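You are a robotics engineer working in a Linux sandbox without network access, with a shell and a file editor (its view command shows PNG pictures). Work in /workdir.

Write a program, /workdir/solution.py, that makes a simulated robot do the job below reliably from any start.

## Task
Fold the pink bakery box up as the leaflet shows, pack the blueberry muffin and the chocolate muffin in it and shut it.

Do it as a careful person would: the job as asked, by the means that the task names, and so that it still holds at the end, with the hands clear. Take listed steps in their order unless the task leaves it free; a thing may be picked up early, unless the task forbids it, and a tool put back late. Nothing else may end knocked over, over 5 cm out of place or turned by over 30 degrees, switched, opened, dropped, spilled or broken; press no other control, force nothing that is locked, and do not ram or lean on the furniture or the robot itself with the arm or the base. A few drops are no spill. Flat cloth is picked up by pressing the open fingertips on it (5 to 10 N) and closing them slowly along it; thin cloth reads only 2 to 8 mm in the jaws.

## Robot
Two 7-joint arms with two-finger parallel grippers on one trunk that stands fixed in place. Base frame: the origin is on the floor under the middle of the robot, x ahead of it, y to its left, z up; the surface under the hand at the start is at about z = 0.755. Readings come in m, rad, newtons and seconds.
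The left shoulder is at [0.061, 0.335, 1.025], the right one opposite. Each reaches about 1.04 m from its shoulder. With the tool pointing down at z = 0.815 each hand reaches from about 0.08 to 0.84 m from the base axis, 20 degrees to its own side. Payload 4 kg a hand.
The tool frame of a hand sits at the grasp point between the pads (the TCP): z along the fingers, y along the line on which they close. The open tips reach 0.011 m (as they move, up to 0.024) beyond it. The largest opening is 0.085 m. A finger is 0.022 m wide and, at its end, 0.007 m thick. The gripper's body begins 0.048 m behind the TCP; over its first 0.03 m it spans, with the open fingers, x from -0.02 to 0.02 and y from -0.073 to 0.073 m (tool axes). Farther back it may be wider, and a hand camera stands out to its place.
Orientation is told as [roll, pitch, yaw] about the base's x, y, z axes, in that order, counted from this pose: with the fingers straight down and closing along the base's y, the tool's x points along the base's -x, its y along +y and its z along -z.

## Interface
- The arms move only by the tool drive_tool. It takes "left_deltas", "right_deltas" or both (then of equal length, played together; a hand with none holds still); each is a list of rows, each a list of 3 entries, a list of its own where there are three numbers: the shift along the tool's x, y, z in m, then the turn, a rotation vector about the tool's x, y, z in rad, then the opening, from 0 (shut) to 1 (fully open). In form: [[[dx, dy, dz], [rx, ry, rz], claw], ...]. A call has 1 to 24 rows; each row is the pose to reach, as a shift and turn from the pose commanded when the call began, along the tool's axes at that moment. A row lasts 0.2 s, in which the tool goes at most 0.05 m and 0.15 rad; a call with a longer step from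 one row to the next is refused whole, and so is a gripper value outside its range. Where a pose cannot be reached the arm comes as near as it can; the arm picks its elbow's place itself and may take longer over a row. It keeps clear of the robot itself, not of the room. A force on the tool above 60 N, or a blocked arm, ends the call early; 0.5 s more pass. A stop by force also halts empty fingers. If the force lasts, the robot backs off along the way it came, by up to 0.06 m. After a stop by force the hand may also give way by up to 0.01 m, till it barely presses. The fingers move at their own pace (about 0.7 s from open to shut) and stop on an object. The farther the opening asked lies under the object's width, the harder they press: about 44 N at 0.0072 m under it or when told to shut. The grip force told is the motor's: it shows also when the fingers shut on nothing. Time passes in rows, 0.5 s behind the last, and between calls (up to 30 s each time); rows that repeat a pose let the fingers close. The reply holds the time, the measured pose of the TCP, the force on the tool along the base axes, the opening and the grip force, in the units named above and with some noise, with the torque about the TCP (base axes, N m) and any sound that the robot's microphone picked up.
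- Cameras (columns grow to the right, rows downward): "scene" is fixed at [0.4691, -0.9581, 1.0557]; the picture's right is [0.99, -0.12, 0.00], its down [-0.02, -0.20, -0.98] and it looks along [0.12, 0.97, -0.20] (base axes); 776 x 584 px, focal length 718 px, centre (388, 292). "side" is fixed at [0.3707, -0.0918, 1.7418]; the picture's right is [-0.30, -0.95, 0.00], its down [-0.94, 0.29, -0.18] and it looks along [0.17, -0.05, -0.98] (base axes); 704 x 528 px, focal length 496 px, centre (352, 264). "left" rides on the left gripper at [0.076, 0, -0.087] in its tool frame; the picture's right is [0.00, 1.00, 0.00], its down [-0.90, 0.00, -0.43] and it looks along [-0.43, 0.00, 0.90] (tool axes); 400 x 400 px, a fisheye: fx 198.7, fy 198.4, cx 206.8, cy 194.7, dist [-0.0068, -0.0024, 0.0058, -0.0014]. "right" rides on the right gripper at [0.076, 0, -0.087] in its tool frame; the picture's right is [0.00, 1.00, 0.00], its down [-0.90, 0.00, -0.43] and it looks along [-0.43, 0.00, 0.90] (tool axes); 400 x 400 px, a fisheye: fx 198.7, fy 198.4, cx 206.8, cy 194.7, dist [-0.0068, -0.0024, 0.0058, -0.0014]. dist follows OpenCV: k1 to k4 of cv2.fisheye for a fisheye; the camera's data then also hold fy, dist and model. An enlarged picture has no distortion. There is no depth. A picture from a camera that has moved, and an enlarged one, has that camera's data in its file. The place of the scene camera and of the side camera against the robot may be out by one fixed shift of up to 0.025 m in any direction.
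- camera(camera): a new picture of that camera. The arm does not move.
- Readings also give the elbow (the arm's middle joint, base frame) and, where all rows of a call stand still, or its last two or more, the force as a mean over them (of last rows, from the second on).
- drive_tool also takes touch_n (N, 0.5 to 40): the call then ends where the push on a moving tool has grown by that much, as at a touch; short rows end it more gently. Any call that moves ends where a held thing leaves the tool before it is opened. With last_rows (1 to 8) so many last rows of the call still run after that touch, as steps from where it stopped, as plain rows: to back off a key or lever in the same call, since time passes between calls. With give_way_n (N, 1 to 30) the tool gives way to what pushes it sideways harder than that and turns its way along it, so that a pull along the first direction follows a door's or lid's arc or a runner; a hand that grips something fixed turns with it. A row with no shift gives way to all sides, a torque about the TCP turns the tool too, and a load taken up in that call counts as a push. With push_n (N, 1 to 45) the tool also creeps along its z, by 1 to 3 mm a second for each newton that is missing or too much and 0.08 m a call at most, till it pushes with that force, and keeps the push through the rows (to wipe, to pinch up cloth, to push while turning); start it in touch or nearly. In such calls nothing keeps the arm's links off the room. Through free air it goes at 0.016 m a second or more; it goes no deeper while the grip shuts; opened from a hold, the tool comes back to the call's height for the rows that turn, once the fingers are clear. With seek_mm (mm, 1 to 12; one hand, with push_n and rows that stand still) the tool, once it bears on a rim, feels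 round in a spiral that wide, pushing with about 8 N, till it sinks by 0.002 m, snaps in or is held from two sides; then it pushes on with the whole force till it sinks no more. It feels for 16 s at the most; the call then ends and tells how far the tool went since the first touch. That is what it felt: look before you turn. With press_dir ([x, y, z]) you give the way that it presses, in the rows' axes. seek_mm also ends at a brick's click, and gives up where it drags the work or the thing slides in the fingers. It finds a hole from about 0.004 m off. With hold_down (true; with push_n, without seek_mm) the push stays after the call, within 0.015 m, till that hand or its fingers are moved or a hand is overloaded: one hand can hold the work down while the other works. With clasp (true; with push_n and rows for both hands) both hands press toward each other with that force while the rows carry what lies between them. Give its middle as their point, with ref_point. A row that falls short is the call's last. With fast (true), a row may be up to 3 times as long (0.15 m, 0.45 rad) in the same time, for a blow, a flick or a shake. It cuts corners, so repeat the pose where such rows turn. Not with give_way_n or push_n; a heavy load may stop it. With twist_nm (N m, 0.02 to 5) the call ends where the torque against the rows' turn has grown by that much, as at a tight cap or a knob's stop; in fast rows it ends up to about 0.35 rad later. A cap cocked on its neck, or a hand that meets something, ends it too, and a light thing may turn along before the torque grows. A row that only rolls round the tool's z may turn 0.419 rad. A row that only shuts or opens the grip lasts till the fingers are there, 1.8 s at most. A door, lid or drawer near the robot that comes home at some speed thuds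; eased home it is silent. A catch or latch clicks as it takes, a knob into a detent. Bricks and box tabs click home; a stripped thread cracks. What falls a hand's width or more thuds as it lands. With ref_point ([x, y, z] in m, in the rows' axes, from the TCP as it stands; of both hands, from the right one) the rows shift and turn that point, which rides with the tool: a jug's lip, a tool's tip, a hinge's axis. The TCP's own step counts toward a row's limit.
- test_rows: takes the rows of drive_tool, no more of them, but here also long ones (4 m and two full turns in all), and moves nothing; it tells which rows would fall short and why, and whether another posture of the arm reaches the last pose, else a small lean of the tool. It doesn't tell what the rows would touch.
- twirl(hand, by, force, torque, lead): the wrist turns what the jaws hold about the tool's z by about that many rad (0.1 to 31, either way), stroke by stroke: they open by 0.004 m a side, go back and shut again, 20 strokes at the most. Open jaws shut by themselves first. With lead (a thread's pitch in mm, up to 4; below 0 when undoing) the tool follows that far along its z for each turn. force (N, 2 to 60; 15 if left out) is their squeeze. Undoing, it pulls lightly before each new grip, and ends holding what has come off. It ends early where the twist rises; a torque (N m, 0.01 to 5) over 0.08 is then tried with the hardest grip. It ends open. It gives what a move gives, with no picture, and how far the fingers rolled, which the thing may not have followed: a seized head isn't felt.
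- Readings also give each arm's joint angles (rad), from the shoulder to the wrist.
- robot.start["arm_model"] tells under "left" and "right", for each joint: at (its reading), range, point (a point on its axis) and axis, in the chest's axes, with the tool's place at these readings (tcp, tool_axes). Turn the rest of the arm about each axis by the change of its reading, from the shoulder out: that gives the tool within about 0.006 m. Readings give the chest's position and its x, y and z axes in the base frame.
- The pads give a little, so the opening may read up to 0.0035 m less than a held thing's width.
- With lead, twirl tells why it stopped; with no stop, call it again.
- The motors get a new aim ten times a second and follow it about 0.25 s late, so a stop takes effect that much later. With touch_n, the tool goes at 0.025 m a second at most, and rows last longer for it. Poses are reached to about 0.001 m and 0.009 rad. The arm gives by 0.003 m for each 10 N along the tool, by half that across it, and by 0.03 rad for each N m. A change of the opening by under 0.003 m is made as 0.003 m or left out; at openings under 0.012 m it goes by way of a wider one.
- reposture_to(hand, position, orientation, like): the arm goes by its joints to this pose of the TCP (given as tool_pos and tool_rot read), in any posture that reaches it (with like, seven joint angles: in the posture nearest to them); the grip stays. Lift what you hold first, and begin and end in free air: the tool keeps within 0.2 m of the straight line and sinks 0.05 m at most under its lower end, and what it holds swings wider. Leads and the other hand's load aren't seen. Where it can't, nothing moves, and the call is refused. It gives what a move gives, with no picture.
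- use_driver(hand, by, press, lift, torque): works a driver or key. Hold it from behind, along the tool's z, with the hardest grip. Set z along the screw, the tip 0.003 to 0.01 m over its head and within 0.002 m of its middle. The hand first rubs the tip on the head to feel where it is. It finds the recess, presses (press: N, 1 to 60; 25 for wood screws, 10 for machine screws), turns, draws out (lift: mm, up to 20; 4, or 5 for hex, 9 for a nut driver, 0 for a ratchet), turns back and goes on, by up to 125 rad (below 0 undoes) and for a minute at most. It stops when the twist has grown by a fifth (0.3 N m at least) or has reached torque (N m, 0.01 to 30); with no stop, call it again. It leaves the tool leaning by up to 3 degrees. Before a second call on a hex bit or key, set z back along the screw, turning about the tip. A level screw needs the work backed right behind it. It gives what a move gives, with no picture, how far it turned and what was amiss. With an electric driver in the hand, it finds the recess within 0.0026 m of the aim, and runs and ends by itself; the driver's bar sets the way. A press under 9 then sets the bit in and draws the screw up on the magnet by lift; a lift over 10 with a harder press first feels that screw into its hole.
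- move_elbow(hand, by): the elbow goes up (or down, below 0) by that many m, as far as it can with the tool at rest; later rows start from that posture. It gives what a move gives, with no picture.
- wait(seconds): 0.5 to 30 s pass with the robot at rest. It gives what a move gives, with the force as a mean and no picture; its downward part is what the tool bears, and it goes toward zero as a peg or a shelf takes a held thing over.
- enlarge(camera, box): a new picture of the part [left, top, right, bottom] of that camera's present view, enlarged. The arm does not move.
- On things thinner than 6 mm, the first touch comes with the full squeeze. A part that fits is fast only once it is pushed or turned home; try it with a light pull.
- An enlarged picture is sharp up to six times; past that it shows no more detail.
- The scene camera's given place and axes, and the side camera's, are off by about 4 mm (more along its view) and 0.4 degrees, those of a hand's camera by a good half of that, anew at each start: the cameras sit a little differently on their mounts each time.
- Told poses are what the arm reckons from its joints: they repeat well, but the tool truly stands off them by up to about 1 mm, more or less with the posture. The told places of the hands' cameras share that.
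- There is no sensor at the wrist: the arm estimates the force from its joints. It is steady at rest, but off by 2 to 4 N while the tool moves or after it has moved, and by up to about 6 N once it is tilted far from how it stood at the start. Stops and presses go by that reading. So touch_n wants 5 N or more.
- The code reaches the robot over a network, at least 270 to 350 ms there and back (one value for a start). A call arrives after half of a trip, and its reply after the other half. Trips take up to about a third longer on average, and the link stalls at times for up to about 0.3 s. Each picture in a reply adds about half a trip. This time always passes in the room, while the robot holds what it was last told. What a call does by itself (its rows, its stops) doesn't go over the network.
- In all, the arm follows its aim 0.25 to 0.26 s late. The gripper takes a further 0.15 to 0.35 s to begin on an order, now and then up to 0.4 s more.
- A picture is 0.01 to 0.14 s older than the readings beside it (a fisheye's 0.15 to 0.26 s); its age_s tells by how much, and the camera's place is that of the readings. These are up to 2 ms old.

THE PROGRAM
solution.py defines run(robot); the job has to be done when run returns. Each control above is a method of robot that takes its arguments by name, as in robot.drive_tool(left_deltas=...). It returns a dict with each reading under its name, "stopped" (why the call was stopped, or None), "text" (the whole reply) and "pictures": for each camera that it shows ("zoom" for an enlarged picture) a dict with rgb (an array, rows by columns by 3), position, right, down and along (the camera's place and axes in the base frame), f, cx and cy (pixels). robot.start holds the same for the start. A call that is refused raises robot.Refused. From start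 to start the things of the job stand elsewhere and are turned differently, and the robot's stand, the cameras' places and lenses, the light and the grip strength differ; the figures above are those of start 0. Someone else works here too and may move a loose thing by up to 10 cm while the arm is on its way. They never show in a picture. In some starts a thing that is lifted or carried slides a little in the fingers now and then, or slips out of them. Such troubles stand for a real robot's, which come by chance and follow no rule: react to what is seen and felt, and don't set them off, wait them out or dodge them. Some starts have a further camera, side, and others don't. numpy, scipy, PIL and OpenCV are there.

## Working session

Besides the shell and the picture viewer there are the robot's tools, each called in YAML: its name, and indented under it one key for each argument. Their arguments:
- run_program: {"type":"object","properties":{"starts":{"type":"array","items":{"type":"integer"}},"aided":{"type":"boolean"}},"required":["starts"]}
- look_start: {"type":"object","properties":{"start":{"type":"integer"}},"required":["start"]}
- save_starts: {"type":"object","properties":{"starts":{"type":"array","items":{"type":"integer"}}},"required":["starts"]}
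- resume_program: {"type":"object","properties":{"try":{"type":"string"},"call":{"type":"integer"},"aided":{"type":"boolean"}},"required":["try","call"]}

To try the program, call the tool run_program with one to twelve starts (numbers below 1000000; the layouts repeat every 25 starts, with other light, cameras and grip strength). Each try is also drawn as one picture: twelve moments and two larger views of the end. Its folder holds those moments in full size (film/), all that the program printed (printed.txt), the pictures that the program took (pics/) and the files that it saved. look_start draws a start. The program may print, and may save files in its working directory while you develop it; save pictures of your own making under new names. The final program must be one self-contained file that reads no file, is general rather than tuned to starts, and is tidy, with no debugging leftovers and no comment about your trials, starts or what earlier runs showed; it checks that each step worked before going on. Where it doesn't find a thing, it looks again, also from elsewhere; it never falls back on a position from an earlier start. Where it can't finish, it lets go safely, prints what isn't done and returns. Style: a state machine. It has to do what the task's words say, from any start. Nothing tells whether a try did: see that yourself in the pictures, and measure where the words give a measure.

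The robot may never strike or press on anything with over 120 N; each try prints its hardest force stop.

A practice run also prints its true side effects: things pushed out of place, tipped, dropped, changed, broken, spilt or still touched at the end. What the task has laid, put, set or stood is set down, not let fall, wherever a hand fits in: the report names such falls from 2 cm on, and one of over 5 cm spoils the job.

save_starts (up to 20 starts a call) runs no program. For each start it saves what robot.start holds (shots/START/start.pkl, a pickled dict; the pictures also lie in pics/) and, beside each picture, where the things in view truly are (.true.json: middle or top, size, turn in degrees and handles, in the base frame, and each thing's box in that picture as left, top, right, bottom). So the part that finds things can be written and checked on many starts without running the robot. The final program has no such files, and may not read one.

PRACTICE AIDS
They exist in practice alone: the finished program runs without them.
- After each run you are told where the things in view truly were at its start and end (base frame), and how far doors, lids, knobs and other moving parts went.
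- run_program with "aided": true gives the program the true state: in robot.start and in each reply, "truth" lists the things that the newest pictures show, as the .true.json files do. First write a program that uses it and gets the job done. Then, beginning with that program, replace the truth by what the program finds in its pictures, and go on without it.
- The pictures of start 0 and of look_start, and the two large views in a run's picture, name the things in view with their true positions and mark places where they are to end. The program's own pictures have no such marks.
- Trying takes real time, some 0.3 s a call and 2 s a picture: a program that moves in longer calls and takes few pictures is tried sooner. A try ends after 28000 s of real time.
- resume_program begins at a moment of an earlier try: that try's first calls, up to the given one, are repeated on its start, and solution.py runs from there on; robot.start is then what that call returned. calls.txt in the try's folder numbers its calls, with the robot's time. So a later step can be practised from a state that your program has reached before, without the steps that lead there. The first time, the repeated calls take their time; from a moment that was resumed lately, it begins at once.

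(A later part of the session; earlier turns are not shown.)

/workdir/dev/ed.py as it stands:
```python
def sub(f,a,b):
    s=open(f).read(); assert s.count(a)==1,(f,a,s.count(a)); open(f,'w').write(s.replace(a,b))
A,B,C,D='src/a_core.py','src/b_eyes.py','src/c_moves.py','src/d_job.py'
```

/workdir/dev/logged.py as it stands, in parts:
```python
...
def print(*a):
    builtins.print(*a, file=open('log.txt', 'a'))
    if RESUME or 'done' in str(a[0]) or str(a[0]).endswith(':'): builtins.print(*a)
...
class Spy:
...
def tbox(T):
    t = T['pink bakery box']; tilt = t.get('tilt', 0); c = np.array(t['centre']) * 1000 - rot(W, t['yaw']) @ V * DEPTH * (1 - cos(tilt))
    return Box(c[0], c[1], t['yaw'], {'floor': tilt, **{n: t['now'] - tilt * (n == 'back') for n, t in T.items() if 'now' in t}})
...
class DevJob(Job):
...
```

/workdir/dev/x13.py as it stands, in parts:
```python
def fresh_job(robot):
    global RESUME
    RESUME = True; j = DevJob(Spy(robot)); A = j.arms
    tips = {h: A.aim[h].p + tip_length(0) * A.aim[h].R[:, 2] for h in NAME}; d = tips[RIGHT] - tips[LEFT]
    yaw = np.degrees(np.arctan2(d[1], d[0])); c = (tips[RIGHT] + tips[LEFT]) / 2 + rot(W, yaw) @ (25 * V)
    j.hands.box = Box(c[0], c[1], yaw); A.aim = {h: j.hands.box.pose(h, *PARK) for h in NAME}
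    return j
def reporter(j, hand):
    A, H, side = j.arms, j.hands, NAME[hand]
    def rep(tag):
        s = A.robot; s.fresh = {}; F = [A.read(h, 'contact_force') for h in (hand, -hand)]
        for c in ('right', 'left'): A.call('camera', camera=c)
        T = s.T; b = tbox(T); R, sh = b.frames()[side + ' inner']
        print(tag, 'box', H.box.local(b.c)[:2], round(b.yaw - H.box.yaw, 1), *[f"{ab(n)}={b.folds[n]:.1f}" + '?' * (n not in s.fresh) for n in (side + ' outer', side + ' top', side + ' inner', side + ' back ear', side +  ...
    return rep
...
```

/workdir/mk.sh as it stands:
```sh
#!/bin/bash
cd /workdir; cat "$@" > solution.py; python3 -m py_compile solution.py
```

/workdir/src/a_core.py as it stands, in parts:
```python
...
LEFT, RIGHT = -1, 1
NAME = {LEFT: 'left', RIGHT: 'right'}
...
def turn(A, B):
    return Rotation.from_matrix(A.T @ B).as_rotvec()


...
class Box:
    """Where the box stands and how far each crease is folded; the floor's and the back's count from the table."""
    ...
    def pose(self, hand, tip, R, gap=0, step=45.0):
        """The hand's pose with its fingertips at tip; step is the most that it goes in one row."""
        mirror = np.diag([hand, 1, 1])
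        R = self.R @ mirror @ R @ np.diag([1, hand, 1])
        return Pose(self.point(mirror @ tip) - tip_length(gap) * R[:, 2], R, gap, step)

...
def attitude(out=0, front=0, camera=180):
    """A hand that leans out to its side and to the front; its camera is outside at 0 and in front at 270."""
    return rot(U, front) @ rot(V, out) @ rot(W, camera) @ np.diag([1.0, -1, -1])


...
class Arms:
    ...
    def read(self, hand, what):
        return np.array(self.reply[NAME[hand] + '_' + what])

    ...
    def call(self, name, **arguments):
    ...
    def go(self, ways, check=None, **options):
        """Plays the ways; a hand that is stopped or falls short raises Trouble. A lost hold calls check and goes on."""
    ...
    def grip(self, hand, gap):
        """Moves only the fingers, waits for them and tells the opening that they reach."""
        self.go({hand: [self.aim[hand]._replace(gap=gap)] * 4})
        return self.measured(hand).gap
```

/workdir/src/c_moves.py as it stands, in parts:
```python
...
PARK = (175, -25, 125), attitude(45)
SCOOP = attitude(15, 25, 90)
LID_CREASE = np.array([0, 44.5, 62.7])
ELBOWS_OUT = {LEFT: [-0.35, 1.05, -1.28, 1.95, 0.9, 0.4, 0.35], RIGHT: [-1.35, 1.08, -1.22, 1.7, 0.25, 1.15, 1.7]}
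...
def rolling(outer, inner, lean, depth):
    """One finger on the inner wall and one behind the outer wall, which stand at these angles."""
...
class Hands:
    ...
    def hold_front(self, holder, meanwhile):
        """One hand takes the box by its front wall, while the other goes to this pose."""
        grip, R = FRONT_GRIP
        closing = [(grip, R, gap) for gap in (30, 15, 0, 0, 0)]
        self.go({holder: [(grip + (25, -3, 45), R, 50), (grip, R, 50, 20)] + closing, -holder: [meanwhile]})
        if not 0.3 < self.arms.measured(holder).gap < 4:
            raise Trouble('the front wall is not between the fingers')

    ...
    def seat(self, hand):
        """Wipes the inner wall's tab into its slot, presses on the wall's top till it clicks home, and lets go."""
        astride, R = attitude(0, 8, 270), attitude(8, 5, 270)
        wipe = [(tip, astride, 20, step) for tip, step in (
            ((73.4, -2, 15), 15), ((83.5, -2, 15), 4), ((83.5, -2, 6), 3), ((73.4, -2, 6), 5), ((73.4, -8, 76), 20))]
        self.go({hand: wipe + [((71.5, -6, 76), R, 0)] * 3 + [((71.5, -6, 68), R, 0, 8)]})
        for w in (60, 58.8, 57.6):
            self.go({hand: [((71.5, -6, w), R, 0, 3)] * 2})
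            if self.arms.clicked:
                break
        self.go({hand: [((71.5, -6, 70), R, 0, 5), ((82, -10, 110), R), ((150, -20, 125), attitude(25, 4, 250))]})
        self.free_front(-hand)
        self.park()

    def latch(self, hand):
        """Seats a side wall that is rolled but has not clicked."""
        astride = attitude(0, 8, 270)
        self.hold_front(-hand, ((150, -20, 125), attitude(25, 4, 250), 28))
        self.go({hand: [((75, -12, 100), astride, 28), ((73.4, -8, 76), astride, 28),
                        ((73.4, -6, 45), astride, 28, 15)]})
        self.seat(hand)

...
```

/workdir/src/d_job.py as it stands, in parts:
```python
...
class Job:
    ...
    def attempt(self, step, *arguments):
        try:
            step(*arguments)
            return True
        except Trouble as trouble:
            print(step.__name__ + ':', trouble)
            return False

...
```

```bash
cd /workdir && sed '/^def run/,$d' dev/x13.py > dev/x14.py && cat >> dev/x14.py <<'EOF'
def run(robot):
    global RESUME
    RESUME = True; j = DevJob(Spy(robot)); H, A, hand = j.hands, j.arms, LEFT; rep = reporter(j, hand)
    for c in ('right', 'left'): A.call('camera', camera=c)
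    b = tbox(A.robot.T); low = rolling(90, 146, -3, 46)[0][2]
    p = b.pose(hand, (73.6, -4, low + 2.5), attitude(0, 8, 270)); d = A.aim[hand].p - p.p; print('low', low, 'offset', d @ b.R, 'R err', np.degrees(turn(p.R, A.aim[hand].R)))
    H.box = Box(b.x + d[0], b.y + d[1], b.yaw); rep('start')
    astride, R = attitude(0, 8, 270), attitude(8, 5, 270)
    for way in ([((73.4, -2, 15), astride, 20, 15), ((83.5, -2, 15), astride, 20, 4)], [((83.5, -2, 6), astride, 20, 3)], [((73.4, -2, 6), astride, 20, 5)],
                [((73.4, -8, 76), astride, 20, 20)] + [((71.5, -6, 76), R, 0)] * 3 + [((71.5, -6, 68), R, 0, 8)], [((71.5, -6, 60), R, 0, 3)] * 2, [((71.5, -6, 58.8), R, 0, 3)] * 2, [((71.5, -6, 57.6), R, 0, 3)] * 2, [((71.5, -6, 70), R, 0, 5)]):
        try: H.go({hand: way})
        except Trouble as e: print(e); rep('stop'); return
        rep(str(way[-1][0]))
EOF
./mk.sh src/*.py dev/logged.py dev/x14.py
```

```text
(no output)
```

resume_program:
  try: "072_start319"
  call: 102
  aided: true

```text
start 319: the program ran to its end; ended at 330 s after 28 calls; force stops 0; side effects: muffin box front is still touched; picture: runs/074_start319/film.png
truly, at the start (base frame, m): pink bakery box middle [0.474, -0.151, 0.756], turned -80.0 degrees; blueberry muffin middle [0.53, 0.133, 0.787], turned 84.0 degrees; pink bakery box inside top [0.478, -0.15, 0.757], turned -80.0 degrees; chocolate muffin middle [0.629, 0.122, 0.787], turned 124.0 degrees; muffin board middle [0.579, 0.128, 0.761], turned -96.0 degrees; pink bakery box left inner wall middle [0.444, 0.019, 0.756], turned to -0.0 degrees (shut 90.0, open 0.0); pink bakery box left wall top middle [0.45, -0.013, 0.756], turned to -0.0 degrees (shut 90.0, open 0.0); pink bakery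 box right outer wall middle [0.493, -0.256, 0.756], turned to -0.0 degrees (shut 90.0, open 0.0); pink bakery box left back ear middle [0.53, -0.047, 0.756], turned to 0.0 degrees (shut 90.0, open 0.0); pink bakery box right wall top middle [0.499, -0.289, 0.756], turned to -0.0 degrees (shut 90.0, open 0.0); pink bakery box right back ear middle [0.562, -0.229, 0.756], turned to 0.0 degrees (shut 90.0, open 0.0); pink bakery box left lid wing middle [0.604, -0.036, 0.756], turned to 0.0 degrees (shut 90.0, open 0.0); pink bakery box left outer wall middle [0.456, -0.045, 0.756], turned to -0.0 degrees (shut 90.0, open 0.0); pink bakery box right front ear middle [0.419, -0.254, 0.756], turned to -0.0 degrees (shut 90.0, open 0.0); pink bakery box right inner wall middle [0.505, -0.321, 0.756], turned to -0.0 degrees (shut 90.0, open 0.0); pink bakery box back wall middle [0.548, -0.138, 0.756], turned to -0.0 degrees (shut 90.0, open 0.0)
truly, at the end (base frame, m): pink bakery box middle [0.472, -0.208, 0.757], turned -89.0 degrees; blueberry muffin middle [0.53, 0.133, 0.787], turned 84.0 degrees; pink bakery box inside top [0.476, -0.208, 0.758], turned -89.0 degrees; chocolate muffin middle [0.629, 0.122, 0.787], turned 124.0 degrees; pink bakery box left wall top middle [0.471, -0.134, 0.819], turned to 74.6 degrees (shut 90.0, open 0.0); pink bakery box front wall middle [0.428, -0.208, 0.787], turned to 89.9 degrees (shut 90.0, open 0.0); pink bakery box right front ear middle [0.448, -0.282, 0.786], turned to 89.3 degrees (shut 90.0, open 0.0); pink bakery box right wall top middle [0.473, -0.281, 0.819], turned to 88.0 degrees (shut 90.0, open 0.0); pink bakery box left inner wall middle [0.471, -0.138, 0.79], turned to 101.6 degrees (shut 90.0, open 0.0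); pink bakery box left outer wall middle [0.471, -0.132, 0.788], turned to 89.5 degrees (shut 90.0, open 0.0); pink bakery box right inner wall middle [0.473, -0.279, 0.788], turned to 91.3 degrees (shut 90.0, open 0.0); pink bakery box right outer wall middle [0.473, -0.284, 0.788], turned to 89.6 degrees (shut 90.0, open 0.0); pink bakery box left front ear middle [0.446, -0.135, 0.786], turned to 89.3 degrees (shut 90.0, open 0.0); pink bakery box left back ear middle [0.51, -0.134, 0.791], turned to 90.0 degrees (shut 90.0, open 0.0); pink bakery box right back ear middle [0.512, -0.28, 0.791], turned to 89.9 degrees (shut 90.0, open 0.0); pink bakery box left lid wing middle [0.557, -0.116, 0.851], turned to 0.0 degrees (shut 90.0, open 0.0)
truly, parts that move: pink bakery box left inner wall turns from 90 (shut) to 0 (open) degrees: -0 at the start, -0 to 102.5 on the way, 101.6 at the end; pink bakery box left wall top turns from 90 (shut) to 0 (open) degrees: -0 at the start, -0 to 86.8 on the way, 74.6 at the end; pink bakery box right outer wall turns from 90 (shut) to 0 (open) degrees: -0 at the start, -0 to 90.4 on the way, 89.6 at the end; pink bakery box left back ear turns from 90 (shut) to 0 (open) degrees: 0 at the start, -16.8 to 153.3 on the way, 90 at the end; pink bakery box right wall top turns from 90 (shut) to 0 (open) degrees: -0 at the start, -0 to 88 on the way, 88 at the end; pink bakery box right back ear turns from 90 (shut) to 0 (open) degrees: 0 at the start, -16.8 to 154.5 on the way, 89.9 at the end; pink bakery box left lid wing turns from 90 (shut) to 0 (open) degrees: 0 at the start, 0 to 0 on the way, 0 at the end; pink bakery box left outer wall turns from 90 (shut) to 0 (open) degrees: -0 at the start, -0 to 90.4 on the way, 89.5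 at the end
low 27.27128980853155 offset [0.4 0.6 0.2] R err [-0.2  0.2 -0. ]
start box [-0.4 -0.6] 0.0 lo=89.3 lt=78.8 li=93.8 lbe=90.1 lfe=89.3 foot [-63.2   3.7] gap 20.0 F [-1.3 -0.5 -0.4] [ 0.3  2.1 -1.3] False
(83.5, -2, 15) box [-3.4 -0.5] 0.0 lo=89.6 lt=74.8 li=101.7 lbe=90.1 lfe=89.3 foot [-67.4   3.6] gap 20.9 F [-0.7 -6.5 -0.9] [ 1.3  5.3 -1.4] False
(83.5, -2, 6) box [-2.4 -0.5] 0.0 lo=89.6 lt=74.5 li=102.3 lbe=90.1 lfe=89.3 foot [-67.7   3.6] gap 21.1 F [-1.9 -5.1  4.7] [ 0.7  5.7 -3.2] False
(73.4, -2, 6) box [-0.4 -0.6] 0.0 lo=89.6 lt=74.2 li=102.5 lbe=90.1 lfe=89.3 foot [-67.6   3.6] gap 20.0 F [-0.9  2.5 -2.2] [ 0.2  2.4 -1.3] False
(71.5, -6, 68) box [-0.4 -0.6] 0.0 lo=89.6 lt=74.1 li=102.4 lbe=90.1 lfe=89.3 foot [-67.4   3.6] gap 0.0 F [-0.7 -0.6  1.4] [ 0.1  2.5 -1.5] False
(71.5, -6, 60) box [-0.4 -0.6] 0.0 lo=90.3 lt=74.2 li=102.3 lbe=90.1 lfe=89.8 foot [-67.4   3.5] gap 0.0 F [-2.2  1.8  9.5] [ 0.1  2.1 -2.8] False
(71.5, -6, 58.8) box [-0.4 -0.6] 0.0 lo=90.4 lt=74.2 li=102.2 lbe=90.1 lfe=90.0 foot [-67.3   3.5] gap 0.0 F [-1.2  1.7 10.9] [ 0.1  1.9 -3. ] False
(71.5, -6, 57.6) box [-0.4 -0.6] 0.0 lo=90.4 lt=74.3 li=102.0 lbe=90.1 lfe=90.1 foot [-67.2   3.5] gap 0.0 F [-2.   2.  11.6] [ 0.3  1.7 -3. ] False
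(71.5, -6, 70) box [-0.4 -0.6] 0.0 lo=89.5 lt=74.6 li=101.6 lbe=90.0 lfe=89.3 foot [-67.1   3.6] gap 0.0 F [-1.3  0.9 -2.3] [-0.1  2.4 -1.1] False
```

```bash
cd /workdir && python3 - <<'EOF'
s=open('dev/x14.py').read()
a=s.index("    for way in ([((73.4, -2, 15)"); b=s.index("                [((73.4, -8, 76), astride, 20, 20)]")
s=s[:a]+"    for way in ([((73.4, -2, 6), astride, 20, 8)], [((73.4, -2, 6), astride, 10)] * 4, [((73.4, -2, 6), astride, 0)] * 5, [((73.4, -2, 6), astride, 20)] * 4,\n"+s[b:]
open('dev/x15.py','w').write(s)
EOF
./mk.sh src/*.py dev/logged.py dev/x15.py
```

```text
(no output)
```

resume_program:
  try: "072_start319"
  call: 102
  aided: true

```text
start 319: the program ran to its end; ended at 335 s after 31 calls; force stops 0; side effects: muffin box front is still touched; picture: runs/075_start319/film.png
truly, at the start (base frame, m): pink bakery box middle [0.474, -0.151, 0.756], turned -80.0 degrees; blueberry muffin middle [0.53, 0.133, 0.787], turned 84.0 degrees; pink bakery box inside top [0.478, -0.15, 0.757], turned -80.0 degrees; chocolate muffin middle [0.629, 0.122, 0.787], turned 124.0 degrees; muffin board middle [0.579, 0.128, 0.761], turned -96.0 degrees; pink bakery box left inner wall middle [0.444, 0.019, 0.756], turned to -0.0 degrees (shut 90.0, open 0.0); pink bakery box left wall top middle [0.45, -0.013, 0.756], turned to -0.0 degrees (shut 90.0, open 0.0); pink bakery box right outer wall middle [0.493, -0.256, 0.756], turned to -0.0 degrees (shut 90.0, open 0.0); pink bakery box left back ear middle [0.53, -0.047, 0.756], turned to 0.0 degrees (shut 90.0, open 0.0); pink bakery box right wall top middle [0.499, -0.289, 0.756], turned to -0.0 degrees (shut 90.0, open 0.0); pink bakery box right back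 ear middle [0.562, -0.229, 0.756], turned to 0.0 degrees (shut 90.0, open 0.0); pink bakery box left lid wing middle [0.604, -0.036, 0.756], turned to 0.0 degrees (shut 90.0, open 0.0); pink bakery box left outer wall middle [0.456, -0.045, 0.756], turned to -0.0 degrees (shut 90.0, open 0.0); pink bakery box right front ear middle [0.419, -0.254, 0.756], turned to -0.0 degrees (shut 90.0, open 0.0); pink bakery box right inner wall middle [0.505, -0.321, 0.756], turned to -0.0 degrees (shut 90.0, open 0.0); pink bakery box back wall middle [0.548, -0.138, 0.756], turned to -0.0 degrees (shut 90.0, open 0.0)
truly, at the end (base frame, m): pink bakery box middle [0.472, -0.208, 0.757], turned -89.0 degrees; blueberry muffin middle [0.53, 0.133, 0.787], turned 84.0 degrees; pink bakery box inside top [0.476, -0.208, 0.758], turned -89.0 degrees; chocolate muffin middle [0.629, 0.122, 0.787], turned 124.0 degrees; pink bakery box left wall top middle [0.471, -0.134, 0.818], turned to 94.1 degrees (shut 90.0, open 0.0); pink bakery box front wall middle [0.428, -0.208, 0.787], turned to 90.0 degrees (shut 90.0, open 0.0); pink bakery box right front ear middle [0.448, -0.282, 0.786], turned to 89.3 degrees (shut 90.0, open 0.0); pink bakery box right wall top middle [0.473, -0.281, 0.819], turned to 88.0 degrees (shut 90.0, open 0.0); pink bakery box right inner wall middle [0.473, -0.279, 0.789], turned to 91.3 degrees (shut 90.0, open 0.0); pink bakery box left inner wall middle [0.471, -0.137, 0.788], turned to 85.2 degrees (shut 90.0, open 0.0); pink bakery box left outer wall middle [0.471, -0.132, 0.788], turned to 89.6 degrees (shut 90.0, open 0.0); pink bakery box right outer wall middle [0.473, -0.284, 0.788], turned to 89.6 degrees (shut 90.0, open 0.0); pink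 bakery box left front ear middle [0.446, -0.135, 0.786], turned to 89.3 degrees (shut 90.0, open 0.0); pink bakery box left back ear middle [0.51, -0.133, 0.791], turned to 89.4 degrees (shut 90.0, open 0.0); pink bakery box right back ear middle [0.512, -0.28, 0.791], turned to 89.9 degrees (shut 90.0, open 0.0); pink bakery box left lid wing middle [0.557, -0.116, 0.851], turned to 0.0 degrees (shut 90.0, open 0.0)
truly, parts that move: pink bakery box left inner wall turns from 90 (shut) to 0 (open) degrees: -0 at the start, -0 to 107.1 on the way, 85.2 at the end; pink bakery box left wall top turns from 90 (shut) to 0 (open) degrees: -0 at the start, -0 to 94.1 on the way, 94.1 at the end; pink bakery box right outer wall turns from 90 (shut) to 0 (open) degrees: -0 at the start, -0 to 89.6 on the way, 89.6 at the end; pink bakery box left back ear turns from 90 (shut) to 0 (open) degrees: 0 at the start, 0 to 90.1 on the way, 89.4 at the end; pink bakery box right wall top turns from 90 (shut) to 0 (open) degrees: -0 at the start, -0 to 88 on the way, 88 at the end; pink bakery box right back ear turns from 90 (shut) to 0 (open) degrees: 0 at the start, 0 to 89.9 on the way, 89.9 at the end; pink bakery box left lid wing turns from 90 (shut) to 0 (open) degrees: 0 at the start, 0 to 0 on the way, 0 at the end; pink bakery box left outer wall turns from 90 (shut) to 0 (open) degrees: -0 at the start, -0 to 90 on the way, 89.6 at the end
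low 27.27128980853155 offset [0.4 0.6 0.2] R err [-0.2  0.2 -0. ]
start box [-0.4 -0.6] 0.0 lo=89.3 lt=78.8 li=93.8 lbe=90.1 lfe=89.3 foot [-63.2   3.7] gap 20.0 F [-1.3 -0.5 -0.4] [ 0.3  2.1 -1.3] False
(73.4, -2, 6) box [-1.4 -0.5] 0.0 lo=89.3 lt=81.4 li=90.3 lbe=90.1 lfe=89.3 foot [-62.2   3.6] gap 20.0 F [-0.7 -0.4  1.5] [ 0.8  2.6 -1.7] False
(73.4, -2, 6) box [-1.4 -0.5] 0.0 lo=89.5 lt=75.2 li=100.8 lbe=90.1 lfe=89.3 foot [-66.9   3.6] gap 10.8 F [-1.4 -2.3 -0.2] [ 0.5  2.6 -2.1] False
(73.4, -2, 6) box [ 0.6 -0.6] 0.0 lo=90.0 lt=73.2 li=107.1 lbe=89.4 lfe=89.4 foot [-71.4   3.5] gap 6.4 F [ 0.4  1.  -0.1] [-0.4 -0.9 -1.5] False
(73.4, -2, 6) box [-0.4 -0.6] 0.0 lo=89.6 lt=78.9 li=100.3 lbe=89.4 lfe=89.4 foot [-70.2   3.1] gap 20.5 F [-1.8 -1.5 -1.3] [-0.5  1.  -1.2] False
(71.5, -6, 68) box [-0.4 -0.6] 0.0 lo=89.6 lt=79.5 li=99.7 lbe=89.4 lfe=89.4 foot [-70.2   3. ] gap 0.0 F [-0.6  0.8  1.3] [-0.6  1.2 -1.2] False
  TXT 20 ['heard: click']
(71.5, -6, 60) box [-0.4 -0.6] 0.0 lo=89.6 lt=88.3 li=91.0 lbe=89.4 lfe=89.3 foot [-70.2   2.3] gap 0.0 F [-1.4 -0.1  6.6] [-0.6  1.3 -1.9] True
(71.5, -6, 58.8) box [-0.4 -0.6] 0.0 lo=89.6 lt=89.0 li=90.3 lbe=89.4 lfe=89.3 foot [-70.2   2.2] gap 0.0 F [-1.6 -0.2  8.4] [-0.7  1.7 -2. ] True
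(71.5, -6, 57.6) box [-0.4 -0.6] 0.0 lo=89.6 lt=93.9 li=86.5 lbe=89.4 lfe=89.3 foot [-71.3   1.8] gap 0.0 F [-1.5  0.2  9.1] [-0.4  2.1 -2.1] True
(71.5, -6, 70) box [-0.4 -0.6] 0.0 lo=89.6 lt=94.1 li=85.2 lbe=89.4 lfe=89.3 foot [-70.2   1.8] gap 0.0 F [-0.9 -0.2 -2.2] [-0.2  1.6 -1.6] True
```

```bash
cd /workdir && PYTHONPATH=dev python3 - <<'EOF'
from ed import *
sub(C,'''        """Wipes the inner wall's tab into its slot, presses on the wall's top till it clicks home, and lets go."""
        astride, R = attitude(0, 8, 270), attitude(8, 5, 270)
        wipe = [(tip, astride, 20, step) for tip, step in (
            ((73.4, -2, 15), 15), ((83.5, -2, 15), 4), ((83.5, -2, 6), 3), ((73.4, -2, 6), 5), ((73.4, -8, 76), 20))]
        self.go({hand: wipe + [((71.5, -6, 76), R, 0)] * 3 + [((71.5, -6, 68), R, 0, 8)]})
''','''        """Pinches the inner wall's tab into its slot, presses on the wall's top till it clicks home, and lets go."""
        R = attitude(8, 5, 270)
        self.go({hand: [((73.4, -2, 6), ASTRIDE, gap, 8) for gap in (20, 15, 10, 0)]})
        self.arms.grip(hand, 0)
        self.arms.grip(hand, 20)
        self.go({hand: [((73.4, -8, 76), ASTRIDE, 20, 20)] + [((71.5, -6, 76), R, 0)] * 3 + [((71.5, -6, 68), R, 0, 8)]})
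''')
sub(C,'''        astride = attitude(0, 8, 270)
        self.hold_front(-hand, ((150, -20, 125), attitude(25, 4, 250), 28))
        self.go({hand: [((75, -12, 100), astride, 28), ((73.4, -8, 76), astride, 28),
                        ((73.4, -6, 45), astride, 28, 15)]})
''','''        self.hold_front(-hand, ((150, -20, 125), attitude(25, 4, 250), 28))
        self.go({hand: [((75, -12, 100), ASTRIDE, 28)]})
        self.go({hand: [((73.4, -8, 76), ASTRIDE, 28, 5), ((73.4, -4, 25), ASTRIDE, 28, 5)]}, touch_n=10)
''')
sub(C,"SCOOP = attitude(15, 25, 90)\n","SCOOP, ASTRIDE = attitude(15, 25, 90), attitude(0, 8, 270)\n")
EOF
sed '/^def run/,$d' dev/x13.py > dev/x16.py && cat >> dev/x16.py <<'EOF'
def run(robot):
    j = fresh_job(robot); H, A = j.hands, j.arms
    for c in ('right', 'left'): A.call('camera', camera=c)
    T = A.robot.T; hand = min((h for h in NAME if T[NAME[h] + ' outer']['now'] > 80), key=lambda h: T[NAME[h] + ' top']['now'])
    rep = reporter(j, hand); rep('start %d' % hand)
    if not j.attempt(H.latch, hand): rep('stop'); j.attempt(H.retreat)
    rep('end')
EOF
./mk.sh src/*.py dev/logged.py dev/x16.py; awk 'length>120{print FILENAME": "FNR}' src/*.py; awk '$4=="camera"{printf "%s ", $1}' runs/067_start218/calls.txt; awk '$3=="camera"{printf "%s ", $1}' runs/067_start218/calls.txt; head -2 runs/067_start218/calls.txt
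```

```text
src/c_moves.py: 268
3 4 6 8 10 12 13 18 19 23 24 28 29 37 38 47 48 56 57 67 68 78 79 85 86 105 106 117 118 127 128 146 147 149 151 161 162 164 167 168 170 172 182 183 185 188 189 207 208 217 218 229 230 1 3.1 s reposture_to
2 6.0 s reposture_to
```

resume_program:
  try: "069_start207"
  call: 149
  aided: true

```text
start 207: the program ran to its end; ended at 451 s after 18 calls; force stops 0; side effects: none; picture: runs/076_start207/film.png
truly, at the start (base frame, m): pink bakery box middle [0.645, -0.171, 0.756], turned -67.0 degrees; blueberry muffin middle [0.643, 0.113, 0.787], turned 103.0 degrees; pink bakery box inside top [0.649, -0.169, 0.757], turned -67.0 degrees; chocolate muffin middle [0.74, 0.135, 0.787], turned 143.0 degrees; pink bakery box front wall middle [0.577, -0.199, 0.756], turned to 0.0 degrees (shut 90.0, open 0.0); muffin board middle [0.692, 0.124, 0.761], turned -77.0 degrees; pink bakery box right front ear middle [0.614, -0.284, 0.756], turned to -0.0 degrees (shut 90.0, open 0.0); pink bakery box left front ear middle [0.543, -0.114, 0.756], turned to -0.0 degrees (shut 90.0, open 0.0); pink bakery box left inner wall middle [0.578, -0.011, 0.756], turned to -0.0 degrees (shut 90.0, open 0.0); pink bakery box right outer wall middle [0.686, -0.27, 0.756], turned to -0.0 degrees (shut 90.0, open 0.0); pink bakery box left wall top middle [0.591, -0.041, 0.756], turned to -0.0 degrees (shut 90.0, open 0.0); pink bakery box left outer wall middle [0.604, -0.072, 0.756], turned to -0.0 degrees (shut 90.0, open 0.0); pink bakery box right wall top middle [0.699, -0.3, 0.756], turned to -0.0 degrees (shut 90.0, open 0.0); pink bakery box right inner wall middle [0.712, -0.33, 0.756], turned to -0.0 degrees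 (shut 90.0, open 0.0); pink bakery box back wall middle [0.714, -0.142, 0.756], turned to -0.0 degrees (shut 90.0, open 0.0); pink bakery box right back ear middle [0.747, -0.228, 0.756], turned to 0.0 degrees (shut 90.0, open 0.0)
truly, at the end (base frame, m): pink bakery box middle [0.566, -0.208, 0.756], turned -90.0 degrees; blueberry muffin middle [0.643, 0.113, 0.787], turned 103.0 degrees; pink bakery box inside top [0.57, -0.208, 0.757], turned -90.0 degrees; chocolate muffin middle [0.74, 0.135, 0.787], turned 143.0 degrees; pink bakery box left wall top middle [0.565, -0.135, 0.818], turned to 88.3 degrees (shut 90.0, open 0.0); pink bakery box right wall top middle [0.566, -0.282, 0.818], turned to 88.5 degrees (shut 90.0, open 0.0); pink bakery box left lid wing middle [0.646, -0.118, 0.853], turned to 0.0 degrees (shut 90.0, open 0.0); pink bakery box right lid wing middle [0.647, -0.298, 0.853], turned to 0.4 degrees (shut 90.0, open 0.0); pink bakery box left outer wall middle [0.565, -0.132, 0.787], turned to 89.5 degrees (shut 90.0, open 0.0); pink bakery box right outer wall middle [0.566, -0.284, 0.787], turned to 89.6 degrees (shut 90.0, open 0.0); pink bakery box left front ear middle [0.54, -0.135, 0.785], turned to 89.3 degrees (shut 90.0, open 0.0); pink bakery box right front ear middle [0.541, -0.282, 0.785], turned to 89.3 degrees (shut 90.0, open 0.0); pink bakery box left inner wall middle [0.565, -0.138, 0.788], turned to 91.0 degrees (shut 90.0, open 0.0); pink bakery box right inner wall middle [0.566, -0.279, 0.788], turned to 90.8 degrees (shut 90.0, open 0.0); pink bakery box left back ear middle [0.603, -0.135, 0.79], turned to 89.9 degrees (shut 90.0, open 0.0); pink bakery box right back ear middle [0.604, -0.282, 0.79], turned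 to 89.2 degrees (shut 90.0, open 0.0)
truly, parts that move: pink bakery box front wall turns from 90 (shut) to 0 (open) degrees: 0 at the start, 0 to 148.7 on the way, 90 at the end; pink bakery box right front ear turns from 90 (shut) to 0 (open) degrees: -0 at the start, -26 to 152.9 on the way, 89.3 at the end; pink bakery box left front ear turns from 90 (shut) to 0 (open) degrees: -0 at the start, -26 to 154.9 on the way, 89.3 at the end; pink bakery box left inner wall turns from 90 (shut) to 0 (open) degrees: -0 at the start, -0 to 107.1 on the way, 91 at the end; pink bakery box right outer wall turns from 90 (shut) to 0 (open) degrees: -0 at the start, -0 to 90.4 on the way, 89.6 at the end; pink bakery box left wall top turns from 90 (shut) to 0 (open) degrees: -0 at the start, -0 to 88.3 on the way, 88.3 at the end; pink bakery box left outer wall turns from 90 (shut) to 0 (open) degrees: -0 at the start, -0 to 90.4 on the way, 89.5 at the end; pink bakery box right wall top turns from 90 (shut) to 0 (open) degrees: -0 at the start, -0 to 88.5 on the way, 88.5 at the end
start -1 box [-1.3 -1.4] -0.5 lo=89.7 lt=73.4 li=105.3 lbe=89.8 lfe=89.4 foot [-69.7   3.5] gap 0.0 F [0.5 2.3 1.4] [-0.1 -3.4 -2.6] False
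  TXT 12 ['heard: click']
end box [-1.3 -0.4] -0.5 lo=89.5 lt=88.3 li=91.0 lbe=89.9 lfe=89.3 foot [-70.2   2.3] gap 0.0 F [0.  0.2 1.4] [ 0.2 -2.8 -2.4] True
```

resume_program:
  try: "072_start319"
  call: 112
  aided: true

```text
start 319: the program ran to its end; ended at 350 s after 14 calls; force stops 0; side effects: none; picture: runs/077_start319/film.png
truly, at the start (base frame, m): pink bakery box middle [0.474, -0.151, 0.756], turned -80.0 degrees; blueberry muffin middle [0.53, 0.133, 0.787], turned 84.0 degrees; pink bakery box inside top [0.478, -0.15, 0.757], turned -80.0 degrees; chocolate muffin middle [0.629, 0.122, 0.787], turned 124.0 degrees; muffin board middle [0.579, 0.128, 0.761], turned -96.0 degrees; pink bakery box left inner wall middle [0.444, 0.019, 0.756], turned to -0.0 degrees (shut 90.0, open 0.0); pink bakery box left wall top middle [0.45, -0.013, 0.756], turned to -0.0 degrees (shut 90.0, open 0.0); pink bakery box right outer wall middle [0.493, -0.256, 0.756], turned to -0.0 degrees (shut 90.0, open 0.0); pink bakery box left back ear middle [0.53, -0.047, 0.756], turned to 0.0 degrees (shut 90.0, open 0.0); pink bakery box right wall top middle [0.499, -0.289, 0.756], turned to -0.0 degrees (shut 90.0, open 0.0); pink bakery box right back ear middle [0.562, -0.229, 0.756], turned to 0.0 degrees (shut 90.0, open 0.0); pink bakery box left lid wing middle [0.604, -0.036, 0.756], turned to 0.0 degrees (shut 90.0, open 0.0); pink bakery box left outer wall middle [0.456, -0.045, 0.756], turned to -0.0 degrees (shut 90.0, open 0.0); pink bakery box right front ear middle [0.419, -0.254, 0.756], turned to -0.0 degrees (shut 90.0, open 0.0); pink bakery box right inner wall middle [0.505, -0.321, 0.756], turned to -0.0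 degrees (shut 90.0, open 0.0); pink bakery box back wall middle [0.548, -0.138, 0.756], turned to -0.0 degrees (shut 90.0, open 0.0)
truly, at the end (base frame, m): pink bakery box middle [0.472, -0.207, 0.756], turned -89.0 degrees; blueberry muffin middle [0.53, 0.133, 0.787], turned 84.0 degrees; pink bakery box inside top [0.476, -0.207, 0.757], turned -89.0 degrees; chocolate muffin middle [0.629, 0.122, 0.787], turned 124.0 degrees; pink bakery box left wall top middle [0.469, -0.092, 0.806], turned to 51.5 degrees (shut 90.0, open 0.0); pink bakery box left inner wall middle [0.47, -0.121, 0.819], turned to 57.4 degrees (shut 90.0, open 0.0); pink bakery box right wall top middle [0.473, -0.281, 0.818], turned to 88.0 degrees (shut 90.0, open 0.0); pink bakery box left outer wall middle [0.47, -0.111, 0.78], turned to 50.4 degrees (shut 90.0, open 0.0); pink bakery box left lid wing middle [0.556, -0.115, 0.851], turned to 0.0 degrees (shut 90.0, open 0.0); pink bakery box right lid wing middle [0.559, -0.295, 0.851], turned to 1.3 degrees (shut 90.0, open 0.0); pink bakery box left front ear middle [0.446, -0.134, 0.785], turned to 89.3 degrees (shut 90.0, open 0.0); pink bakery box right outer wall middle [0.474, -0.283, 0.787], turned to 89.6 degrees (shut 90.0, open 0.0); pink bakery box right front ear middle [0.449, -0.281, 0.785], turned to 89.3 degrees (shut 90.0, open 0.0); pink bakery box right inner wall middle [0.473, -0.278, 0.788], turned to 91.3 degrees (shut 90.0, open 0.0); pink bakery box left back ear middle [0.509, -0.133, 0.79], turned to 90.1 degrees (shut 90.0, open 0.0); pink bakery box right back ear middle [0.513, -0.28, 0.79], turned to 89.9 degrees (shut 90.0, open 0.0)
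truly, parts that move: pink bakery box left inner wall turns from 90 (shut) to 0 (open) degrees: -0 at the start, -0 to 95.5 on the way, 57.4 at the end; pink bakery box left wall top turns from 90 (shut) to 0 (open) degrees: -0 at the start, -0 to 77.8 on the way, 51.5 at the end; pink bakery box right outer wall turns from 90 (shut) to 0 (open) degrees: -0 at the start, -0 to 89.6 on the way, 89.6 at the end; pink bakery box left back ear turns from 90 (shut) to 0 (open) degrees: 0 at the start, 0 to 90.1 on the way, 90.1 at the end; pink bakery box right wall top turns from 90 (shut) to 0 (open) degrees: -0 at the start, -0 to 88 on the way, 88 at the end; pink bakery box right back ear turns from 90 (shut) to 0 (open) degrees: 0 at the start, 0 to 89.9 on the way, 89.9 at the end; pink bakery box left lid wing turns from 90 (shut) to 0 (open) degrees: 0 at the start, 0 to 0 on the way, 0 at the end; pink bakery box left outer wall turns from 90 (shut) to 0 (open) degrees: -0 at the start, -0 to 89.4 on the way, 50.4 at the end
start -1 box [-0.5 -1.2] -0.1 lo=89.4 lt=77.8 li=95.5 lbe=90.1 lfe=89.3 foot [-64.    3.7] gap 0.0 F [-2.1  0.9 -0.6] [ 0.   3.5 -3.3] False
  TXT 7 ["stopped in row 10 (left hand): the force on the tool changed by as much as was asked; the commanded pose now lies on the row's line, as far along as the tool got"]
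latch: stopped in row 10 (left hand): the force on the tool changed by as much as was asked; the commanded pose now lies on the row's line, as far along as the tool got
stop box [-1.5 -1.1] -0.1 lo=50.9 lt=50.5 li=66.7 lbe=90.1 lfe=89.4 foot [-54.6  66.1] gap 27.5 F [-1.  -0.4 -0.4] [ 1.6  1.  -2.6] False
end box [-1.5 -1.1] -0.1 lo=50.4 lt=51.5 li=57.4 lbe=90.1 lfe=89.3 foot [-57.6  74.7] gap 0.0 F [-1.3  0.6 -0.9] [ 0.4  3.8 -1.8] False
```

```bash
cd /workdir && PYTHONPATH=dev python3 - <<'EOF'
from ed import *
sub(C,'''        self.go({hand: [((73.4, -8, 76), ASTRIDE, 20, 20)] + [((71.5, -6, 76), R, 0)] * 3 + [((71.5, -6, 68), R, 0, 8)]})
''','''        self.go({hand: [((73.4, -8, 76), ASTRIDE, 20, 20)] + [((71.5, -6, w), R, 0, 8) for w in (76, 76, 76, 68)]})
''')
EOF
./mk.sh src/*.py dev/logged.py dev/x16.py; awk 'length>120{print FILENAME": "FNR}' src/*.py
```

```text
(no output)
```

resume_program:
  try: "067_start218"
  call: 106
  aided: true

```text
start 218: the program ran to its end; ended at 352 s after 18 calls; force stops 0; side effects: none; picture: runs/078_start218/film.png
truly, at the start (base frame, m): pink bakery box middle [0.45, -0.042, 0.756], turned -90.0 degrees; blueberry muffin middle [0.548, 0.237, 0.788], turned -67.0 degrees; pink bakery box inside top [0.454, -0.042, 0.757], turned -90.0 degrees; chocolate muffin middle [0.456, 0.199, 0.788], turned -27.0 degrees; pink bakery box right back ear middle [0.523, -0.134, 0.756], turned to 0.0 degrees (shut 90.0, open 0.0); pink bakery box right lid wing middle [0.599, -0.132, 0.756], turned to 0.0 degrees (shut 90.0, open 0.0); pink bakery box back wall middle [0.525, -0.042, 0.756], turned to -0.0 degrees (shut 90.0, open 0.0); pink bakery box right outer wall middle [0.451,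 -0.149, 0.756], turned to 0.0 degrees (shut 90.0, open 0.0); pink bakery box right wall top middle [0.451, -0.183, 0.756], turned to -0.0 degrees (shut 90.0, open 0.0); pink bakery box lid middle [0.598, -0.042, 0.756], turned to 0.0 degrees (shut 90.0, open 0.0); pink bakery box right inner wall middle [0.451, -0.215, 0.756], turned to -0.0 degrees (shut 90.0, open 0.0); muffin board middle [0.502, 0.218, 0.762], turned 113.0 degrees; pink bakery box right front ear middle [0.378, -0.135, 0.756], turned to 0.0 degrees (shut 90.0, open 0.0); pink bakery box tuck flap middle [0.668, -0.041, 0.756], turned to 0.0 degrees (shut 90.0, open 0.0); pink bakery box front wall middle [0.376, -0.043, 0.756], turned to 0.0 degrees (shut 90.0, open 0.0); pink bakery box left back ear middle [0.522, 0.05, 0.756], turned to 0.0 degrees (shut 90.0, open 0.0)
truly, at the end (base frame, m): pink bakery box middle [0.414, -0.188, 0.756], turned -88.0 degrees; blueberry muffin middle [0.548, 0.236, 0.787], turned -67.0 degrees; pink bakery box inside top [0.418, -0.188, 0.757], turned -88.0 degrees; chocolate muffin middle [0.456, 0.198, 0.787], turned -27.0 degrees; pink bakery box left inner wall middle [0.408, -0.016, 0.758], turned to 1.2 degrees (shut 90.0, open 0.0); pink bakery box right wall top middle [0.417, -0.262, 0.818], turned to 89.4 degrees (shut 90.0, open 0.0); pink bakery box left wall top middle [0.409, -0.048, 0.757], turned to 1.2 degrees (shut 90.0, open 0.0); pink bakery box right lid wing middle [0.499, -0.276, 0.853], turned to 1.4 degrees (shut 90.0, open 0.0); pink bakery box left lid wing middle [0.494, -0.095, 0.852], turned to 0.0 degrees (shut 90.0, open 0.0); pink bakery box right outer wall middle [0.417, -0.264, 0.787], turned to 89.6 degrees (shut 90.0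, open 0.0); pink bakery box right front ear middle [0.392, -0.263, 0.785], turned to 89.3 degrees (shut 90.0, open 0.0); pink bakery box left front ear middle [0.387, -0.116, 0.785], turned to 90.0 degrees (shut 90.0, open 0.0); pink bakery box right inner wall middle [0.417, -0.259, 0.788], turned to 89.9 degrees (shut 90.0, open 0.0); pink bakery box left outer wall middle [0.411, -0.081, 0.756], turned to 0.6 degrees (shut 90.0, open 0.0); pink bakery box right back ear middle [0.456, -0.26, 0.79], turned to 89.9 degrees (shut 90.0, open 0.0); pink bakery box left back ear middle [0.45, -0.113, 0.79], turned to 89.4 degrees (shut 90.0, open 0.0)
truly, parts that move: pink bakery box right back ear turns from 90 (shut) to 0 (open) degrees: 0 at the start, -18.4 to 155.8 on the way, 89.9 at the end; pink bakery box right lid wing turns from 90 (shut) to 0 (open) degrees: 0 at the start, 0 to 1.5 on the way, 1.4 at the end; pink bakery box back wall turns from 90 (shut) to 0 (open) degrees: -0 at the start, -0 to 146.1 on the way, 65.3 at the end; pink bakery box right outer wall turns from 90 (shut) to 0 (open) degrees: 0 at the start, 0 to 90.4 on the way, 89.6 at the end; pink bakery box right wall top turns from 90 (shut) to 0 (open) degrees: -0 at the start, -0 to 89.7 on the way, 89.4 at the end; pink bakery box lid turns from 90 (shut) to 0 (open) degrees: 0 at the start, -0.1 to 7.4 on the way, 6.7 at the end; pink bakery box right inner wall turns from 90 (shut) to 0 (open) degrees: -0 at the start, -0 to 109.1 on the way, 89.9 at the end; pink bakery box right front ear turns from 90 (shut) to 0 (open) degrees: 0 at the start, -37.9 to 153 on the way, 89.3 at the end
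start 1 box [ 0.4 -1.3] -0.3 ro=89.6 rt=73.8 ri=103.7 rbe=89.7 rfe=89.4 foot [68.5  3.6] gap 0.0 F [-2.3  1.3 -0.6] [-2.   2.8 -0.6] False
  TXT 12 ['heard: click']
end box [ 0.4 -2.3] -0.3 ro=89.6 rt=89.4 ri=89.9 rbe=89.9 rfe=89.3 foot [70.2  2.2] gap 0.0 F [-1.6  1.6 -1.2] [-0.2  2.1  1. ] True
```

resume_program:
  try: "061_start54"
  call: 177
  aided: true

```text
start 54: the program ran to its end; ended at 602 s after 20 calls; force stops 0; side effects: none; picture: runs/079_start54/film.png
truly, at the start (base frame, m): pink bakery box middle [0.472, -0.221, 0.756], turned -149.0 degrees; blueberry muffin middle [0.47, 0.112, 0.787], turned 81.0 degrees; pink bakery box inside top [0.474, -0.224, 0.757], turned -149.0 degrees; chocolate muffin middle [0.569, 0.097, 0.787], turned 121.0 degrees; pink bakery box back wall middle [0.51, -0.285, 0.756], turned to -0.0 degrees (shut 90.0, open 0.0); pink bakery box right back ear middle [0.429, -0.33, 0.756], turned to 0.0 degrees (shut 90.0, open 0.0); pink bakery box right outer wall middle [0.379, -0.275, 0.756], turned to -0.0 degrees (shut 90.0, open 0.0); pink bakery box lid middle [0.547, -0.348, 0.756], turned to -0.0 degrees (shut 90.0, open 0.0); pink bakery box front wall middle [0.434, -0.157, 0.756], turned to 0.0 degrees (shut 90.0, open 0.0); pink bakery box left back ear middle [0.588, -0.237, 0.756], turned to 0.0 degrees (shut 90.0, open 0.0); pink bakery box right wall top middle [0.351, -0.292, 0.756], turned to -0.0 degrees (shut 90.0, open 0.0); pink bakery box right lid wing middle [0.469, -0.394, 0.756], turned to 0.0 degrees (shut 90.0, open 0.0); pink bakery box right front ear middle [0.355, -0.205, 0.756], turned to -0.0 degrees (shut 90.0, open 0.0); pink bakery box left outer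 wall middle [0.564, -0.167, 0.756], turned to -0.0 degrees (shut 90.0, open 0.0); pink bakery box left lid wing middle [0.624, -0.302, 0.756], turned to 0.0 degrees (shut 90.0, open 0.0); pink bakery box right inner wall middle [0.323, -0.309, 0.756], turned to -0.0 degrees (shut 90.0, open 0.0)
truly, at the end (base frame, m): pink bakery box middle [0.421, -0.231, 0.756], turned -91.0 degrees; blueberry muffin middle [0.47, 0.112, 0.787], turned 81.0 degrees; pink bakery box inside top [0.425, -0.231, 0.757], turned -91.0 degrees; chocolate muffin middle [0.569, 0.097, 0.787], turned 121.0 degrees; pink bakery box left wall top middle [0.422, -0.157, 0.818], turned to 95.3 degrees (shut 90.0, open 0.0); pink bakery box right wall top middle [0.42, -0.305, 0.818], turned to 89.9 degrees (shut 90.0, open 0.0); pink bakery box left lid wing middle [0.506, -0.142, 0.852], turned to 0.0 degrees (shut 90.0, open 0.0); pink bakery box right lid wing middle [0.503, -0.322, 0.852], turned to 1.2 degrees (shut 90.0, open 0.0); pink bakery box left outer wall middle [0.422, -0.155, 0.787], turned to 89.6 degrees (shut 90.0, open 0.0); pink bakery box right outer wall middle [0.42, -0.307, 0.787], turned to 89.6 degrees (shut 90.0, open 0.0); pink bakery box left front ear middle [0.397, -0.157, 0.785], turned to 89.3 degrees (shut 90.0, open 0.0); pink bakery box right front ear middle [0.395, -0.304, 0.785], turned to 89.3 degrees (shut 90.0, open 0.0); pink bakery box left inner wall middle [0.422, -0.16, 0.787], turned to 84.0 degrees (shut 90.0, open 0.0); pink bakery box right inner wall middle [0.42, -0.302, 0.788], turned to 89.4 degrees (shut 90.0, open 0.0); pink bakery box left back ear middle [0.461, -0.158, 0.79], turned to 89.7 degrees (shut 90.0, open 0.0); pink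 bakery box right back ear middle [0.459, -0.305, 0.79], turned to 89.4 degrees (shut 90.0, open 0.0)
truly, parts that move: pink bakery box back wall turns from 90 (shut) to 0 (open) degrees: -0 at the start, -0 to 146.4 on the way, 65.9 at the end; pink bakery box right back ear turns from 90 (shut) to 0 (open) degrees: 0 at the start, -19.3 to 152.7 on the way, 89.4 at the end; pink bakery box right outer wall turns from 90 (shut) to 0 (open) degrees: -0 at the start, -0 to 90.4 on the way, 89.6 at the end; pink bakery box lid turns from 90 (shut) to 0 (open) degrees: -0 at the start, -0 to 7.6 on the way, 4.1 at the end; pink bakery box front wall turns from 90 (shut) to 0 (open) degrees: 0 at the start, 0 to 150.8 on the way, 89.9 at the end; pink bakery box left back ear turns from 90 (shut) to 0 (open) degrees: 0 at the start, -19.3 to 153.2 on the way, 89.7 at the end; pink bakery box right wall top turns from 90 (shut) to 0 (open) degrees: -0 at the start, -0 to 90 on the way, 89.9 at the end; pink bakery box right lid wing turns from 90 (shut) to 0 (open) degrees: 0 at the start, 0 to 1.4 on the way, 1.2 at the end
start -1 box [-0.3  0.4] -0.1 lo=89.5 lt=88.5 li=90.9 lbe=89.9 lfe=89.3 foot [-70.3   2.3] gap 0.0 F [-1.8 -1.6 -2.2] [-0.5 -0.4 -4.5] False
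end box [-0.3 -0.6] -0.1 lo=89.6 lt=95.3 li=84.0 lbe=89.7 lfe=89.3 foot [-70.2   1.7] gap 0.0 F [-0.9 -2.6  0.6] [ 0.3 -1.8 -4.3] False
```

```bash
cd /workdir && cp -r src src_bak_080 && ./mk.sh src/a_core.py src/b_eyes.py src/c_moves.py src/d_job.py && cp solution.py final_080.py && diff final_072.py solution.py
```

```text
704c704
< SCOOP = attitude(15, 25, 90)
---
> SCOOP, ASTRIDE = attitude(15, 25, 90), attitude(0, 8, 270)
961,965c961,966
<         """Wipes the inner wall's tab into its slot, presses on the wall's top till it clicks home, and lets go."""
<         astride, R = attitude(0, 8, 270), attitude(8, 5, 270)
<         wipe = [(tip, astride, 20, step) for tip, step in (
<             ((73.4, -2, 15), 15), ((83.5, -2, 15), 4), ((83.5, -2, 6), 3), ((73.4, -2, 6), 5), ((73.4, -8, 76), 20))]
<         self.go({hand: wipe + [((71.5, -6, 76), R, 0)] * 3 + [((71.5, -6, 68), R, 0, 8)]})
---
>         """Pinches the inner wall's tab into its slot, presses on the wall's top till it clicks home, and lets go."""
>         R = attitude(8, 5, 270)
>         self.go({hand: [((73.4, -2, 6), ASTRIDE, gap, 8) for gap in (20, 15, 10, 0)]})
>         self.arms.grip(hand, 0)
>         self.arms.grip(hand, 20)
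>         self.go({hand: [((73.4, -8, 76), ASTRIDE, 20, 20)] + [((71.5, -6, w), R, 0, 8) for w in (76, 76, 76, 68)]})
976d976
<         astride = attitude(0, 8, 270)
978,979c978,979
<         self.go({hand: [((75, -12, 100), astride, 28), ((73.4, -8, 76), astride, 28),
<                         ((73.4, -6, 45), astride, 28, 15)]})
---
>         self.go({hand: [((75, -12, 100), ASTRIDE, 28)]})
>         self.go({hand: [((73.4, -8, 76), ASTRIDE, 28, 5), ((73.4, -4, 25), ASTRIDE, 28, 5)]}, touch_n=10)
```

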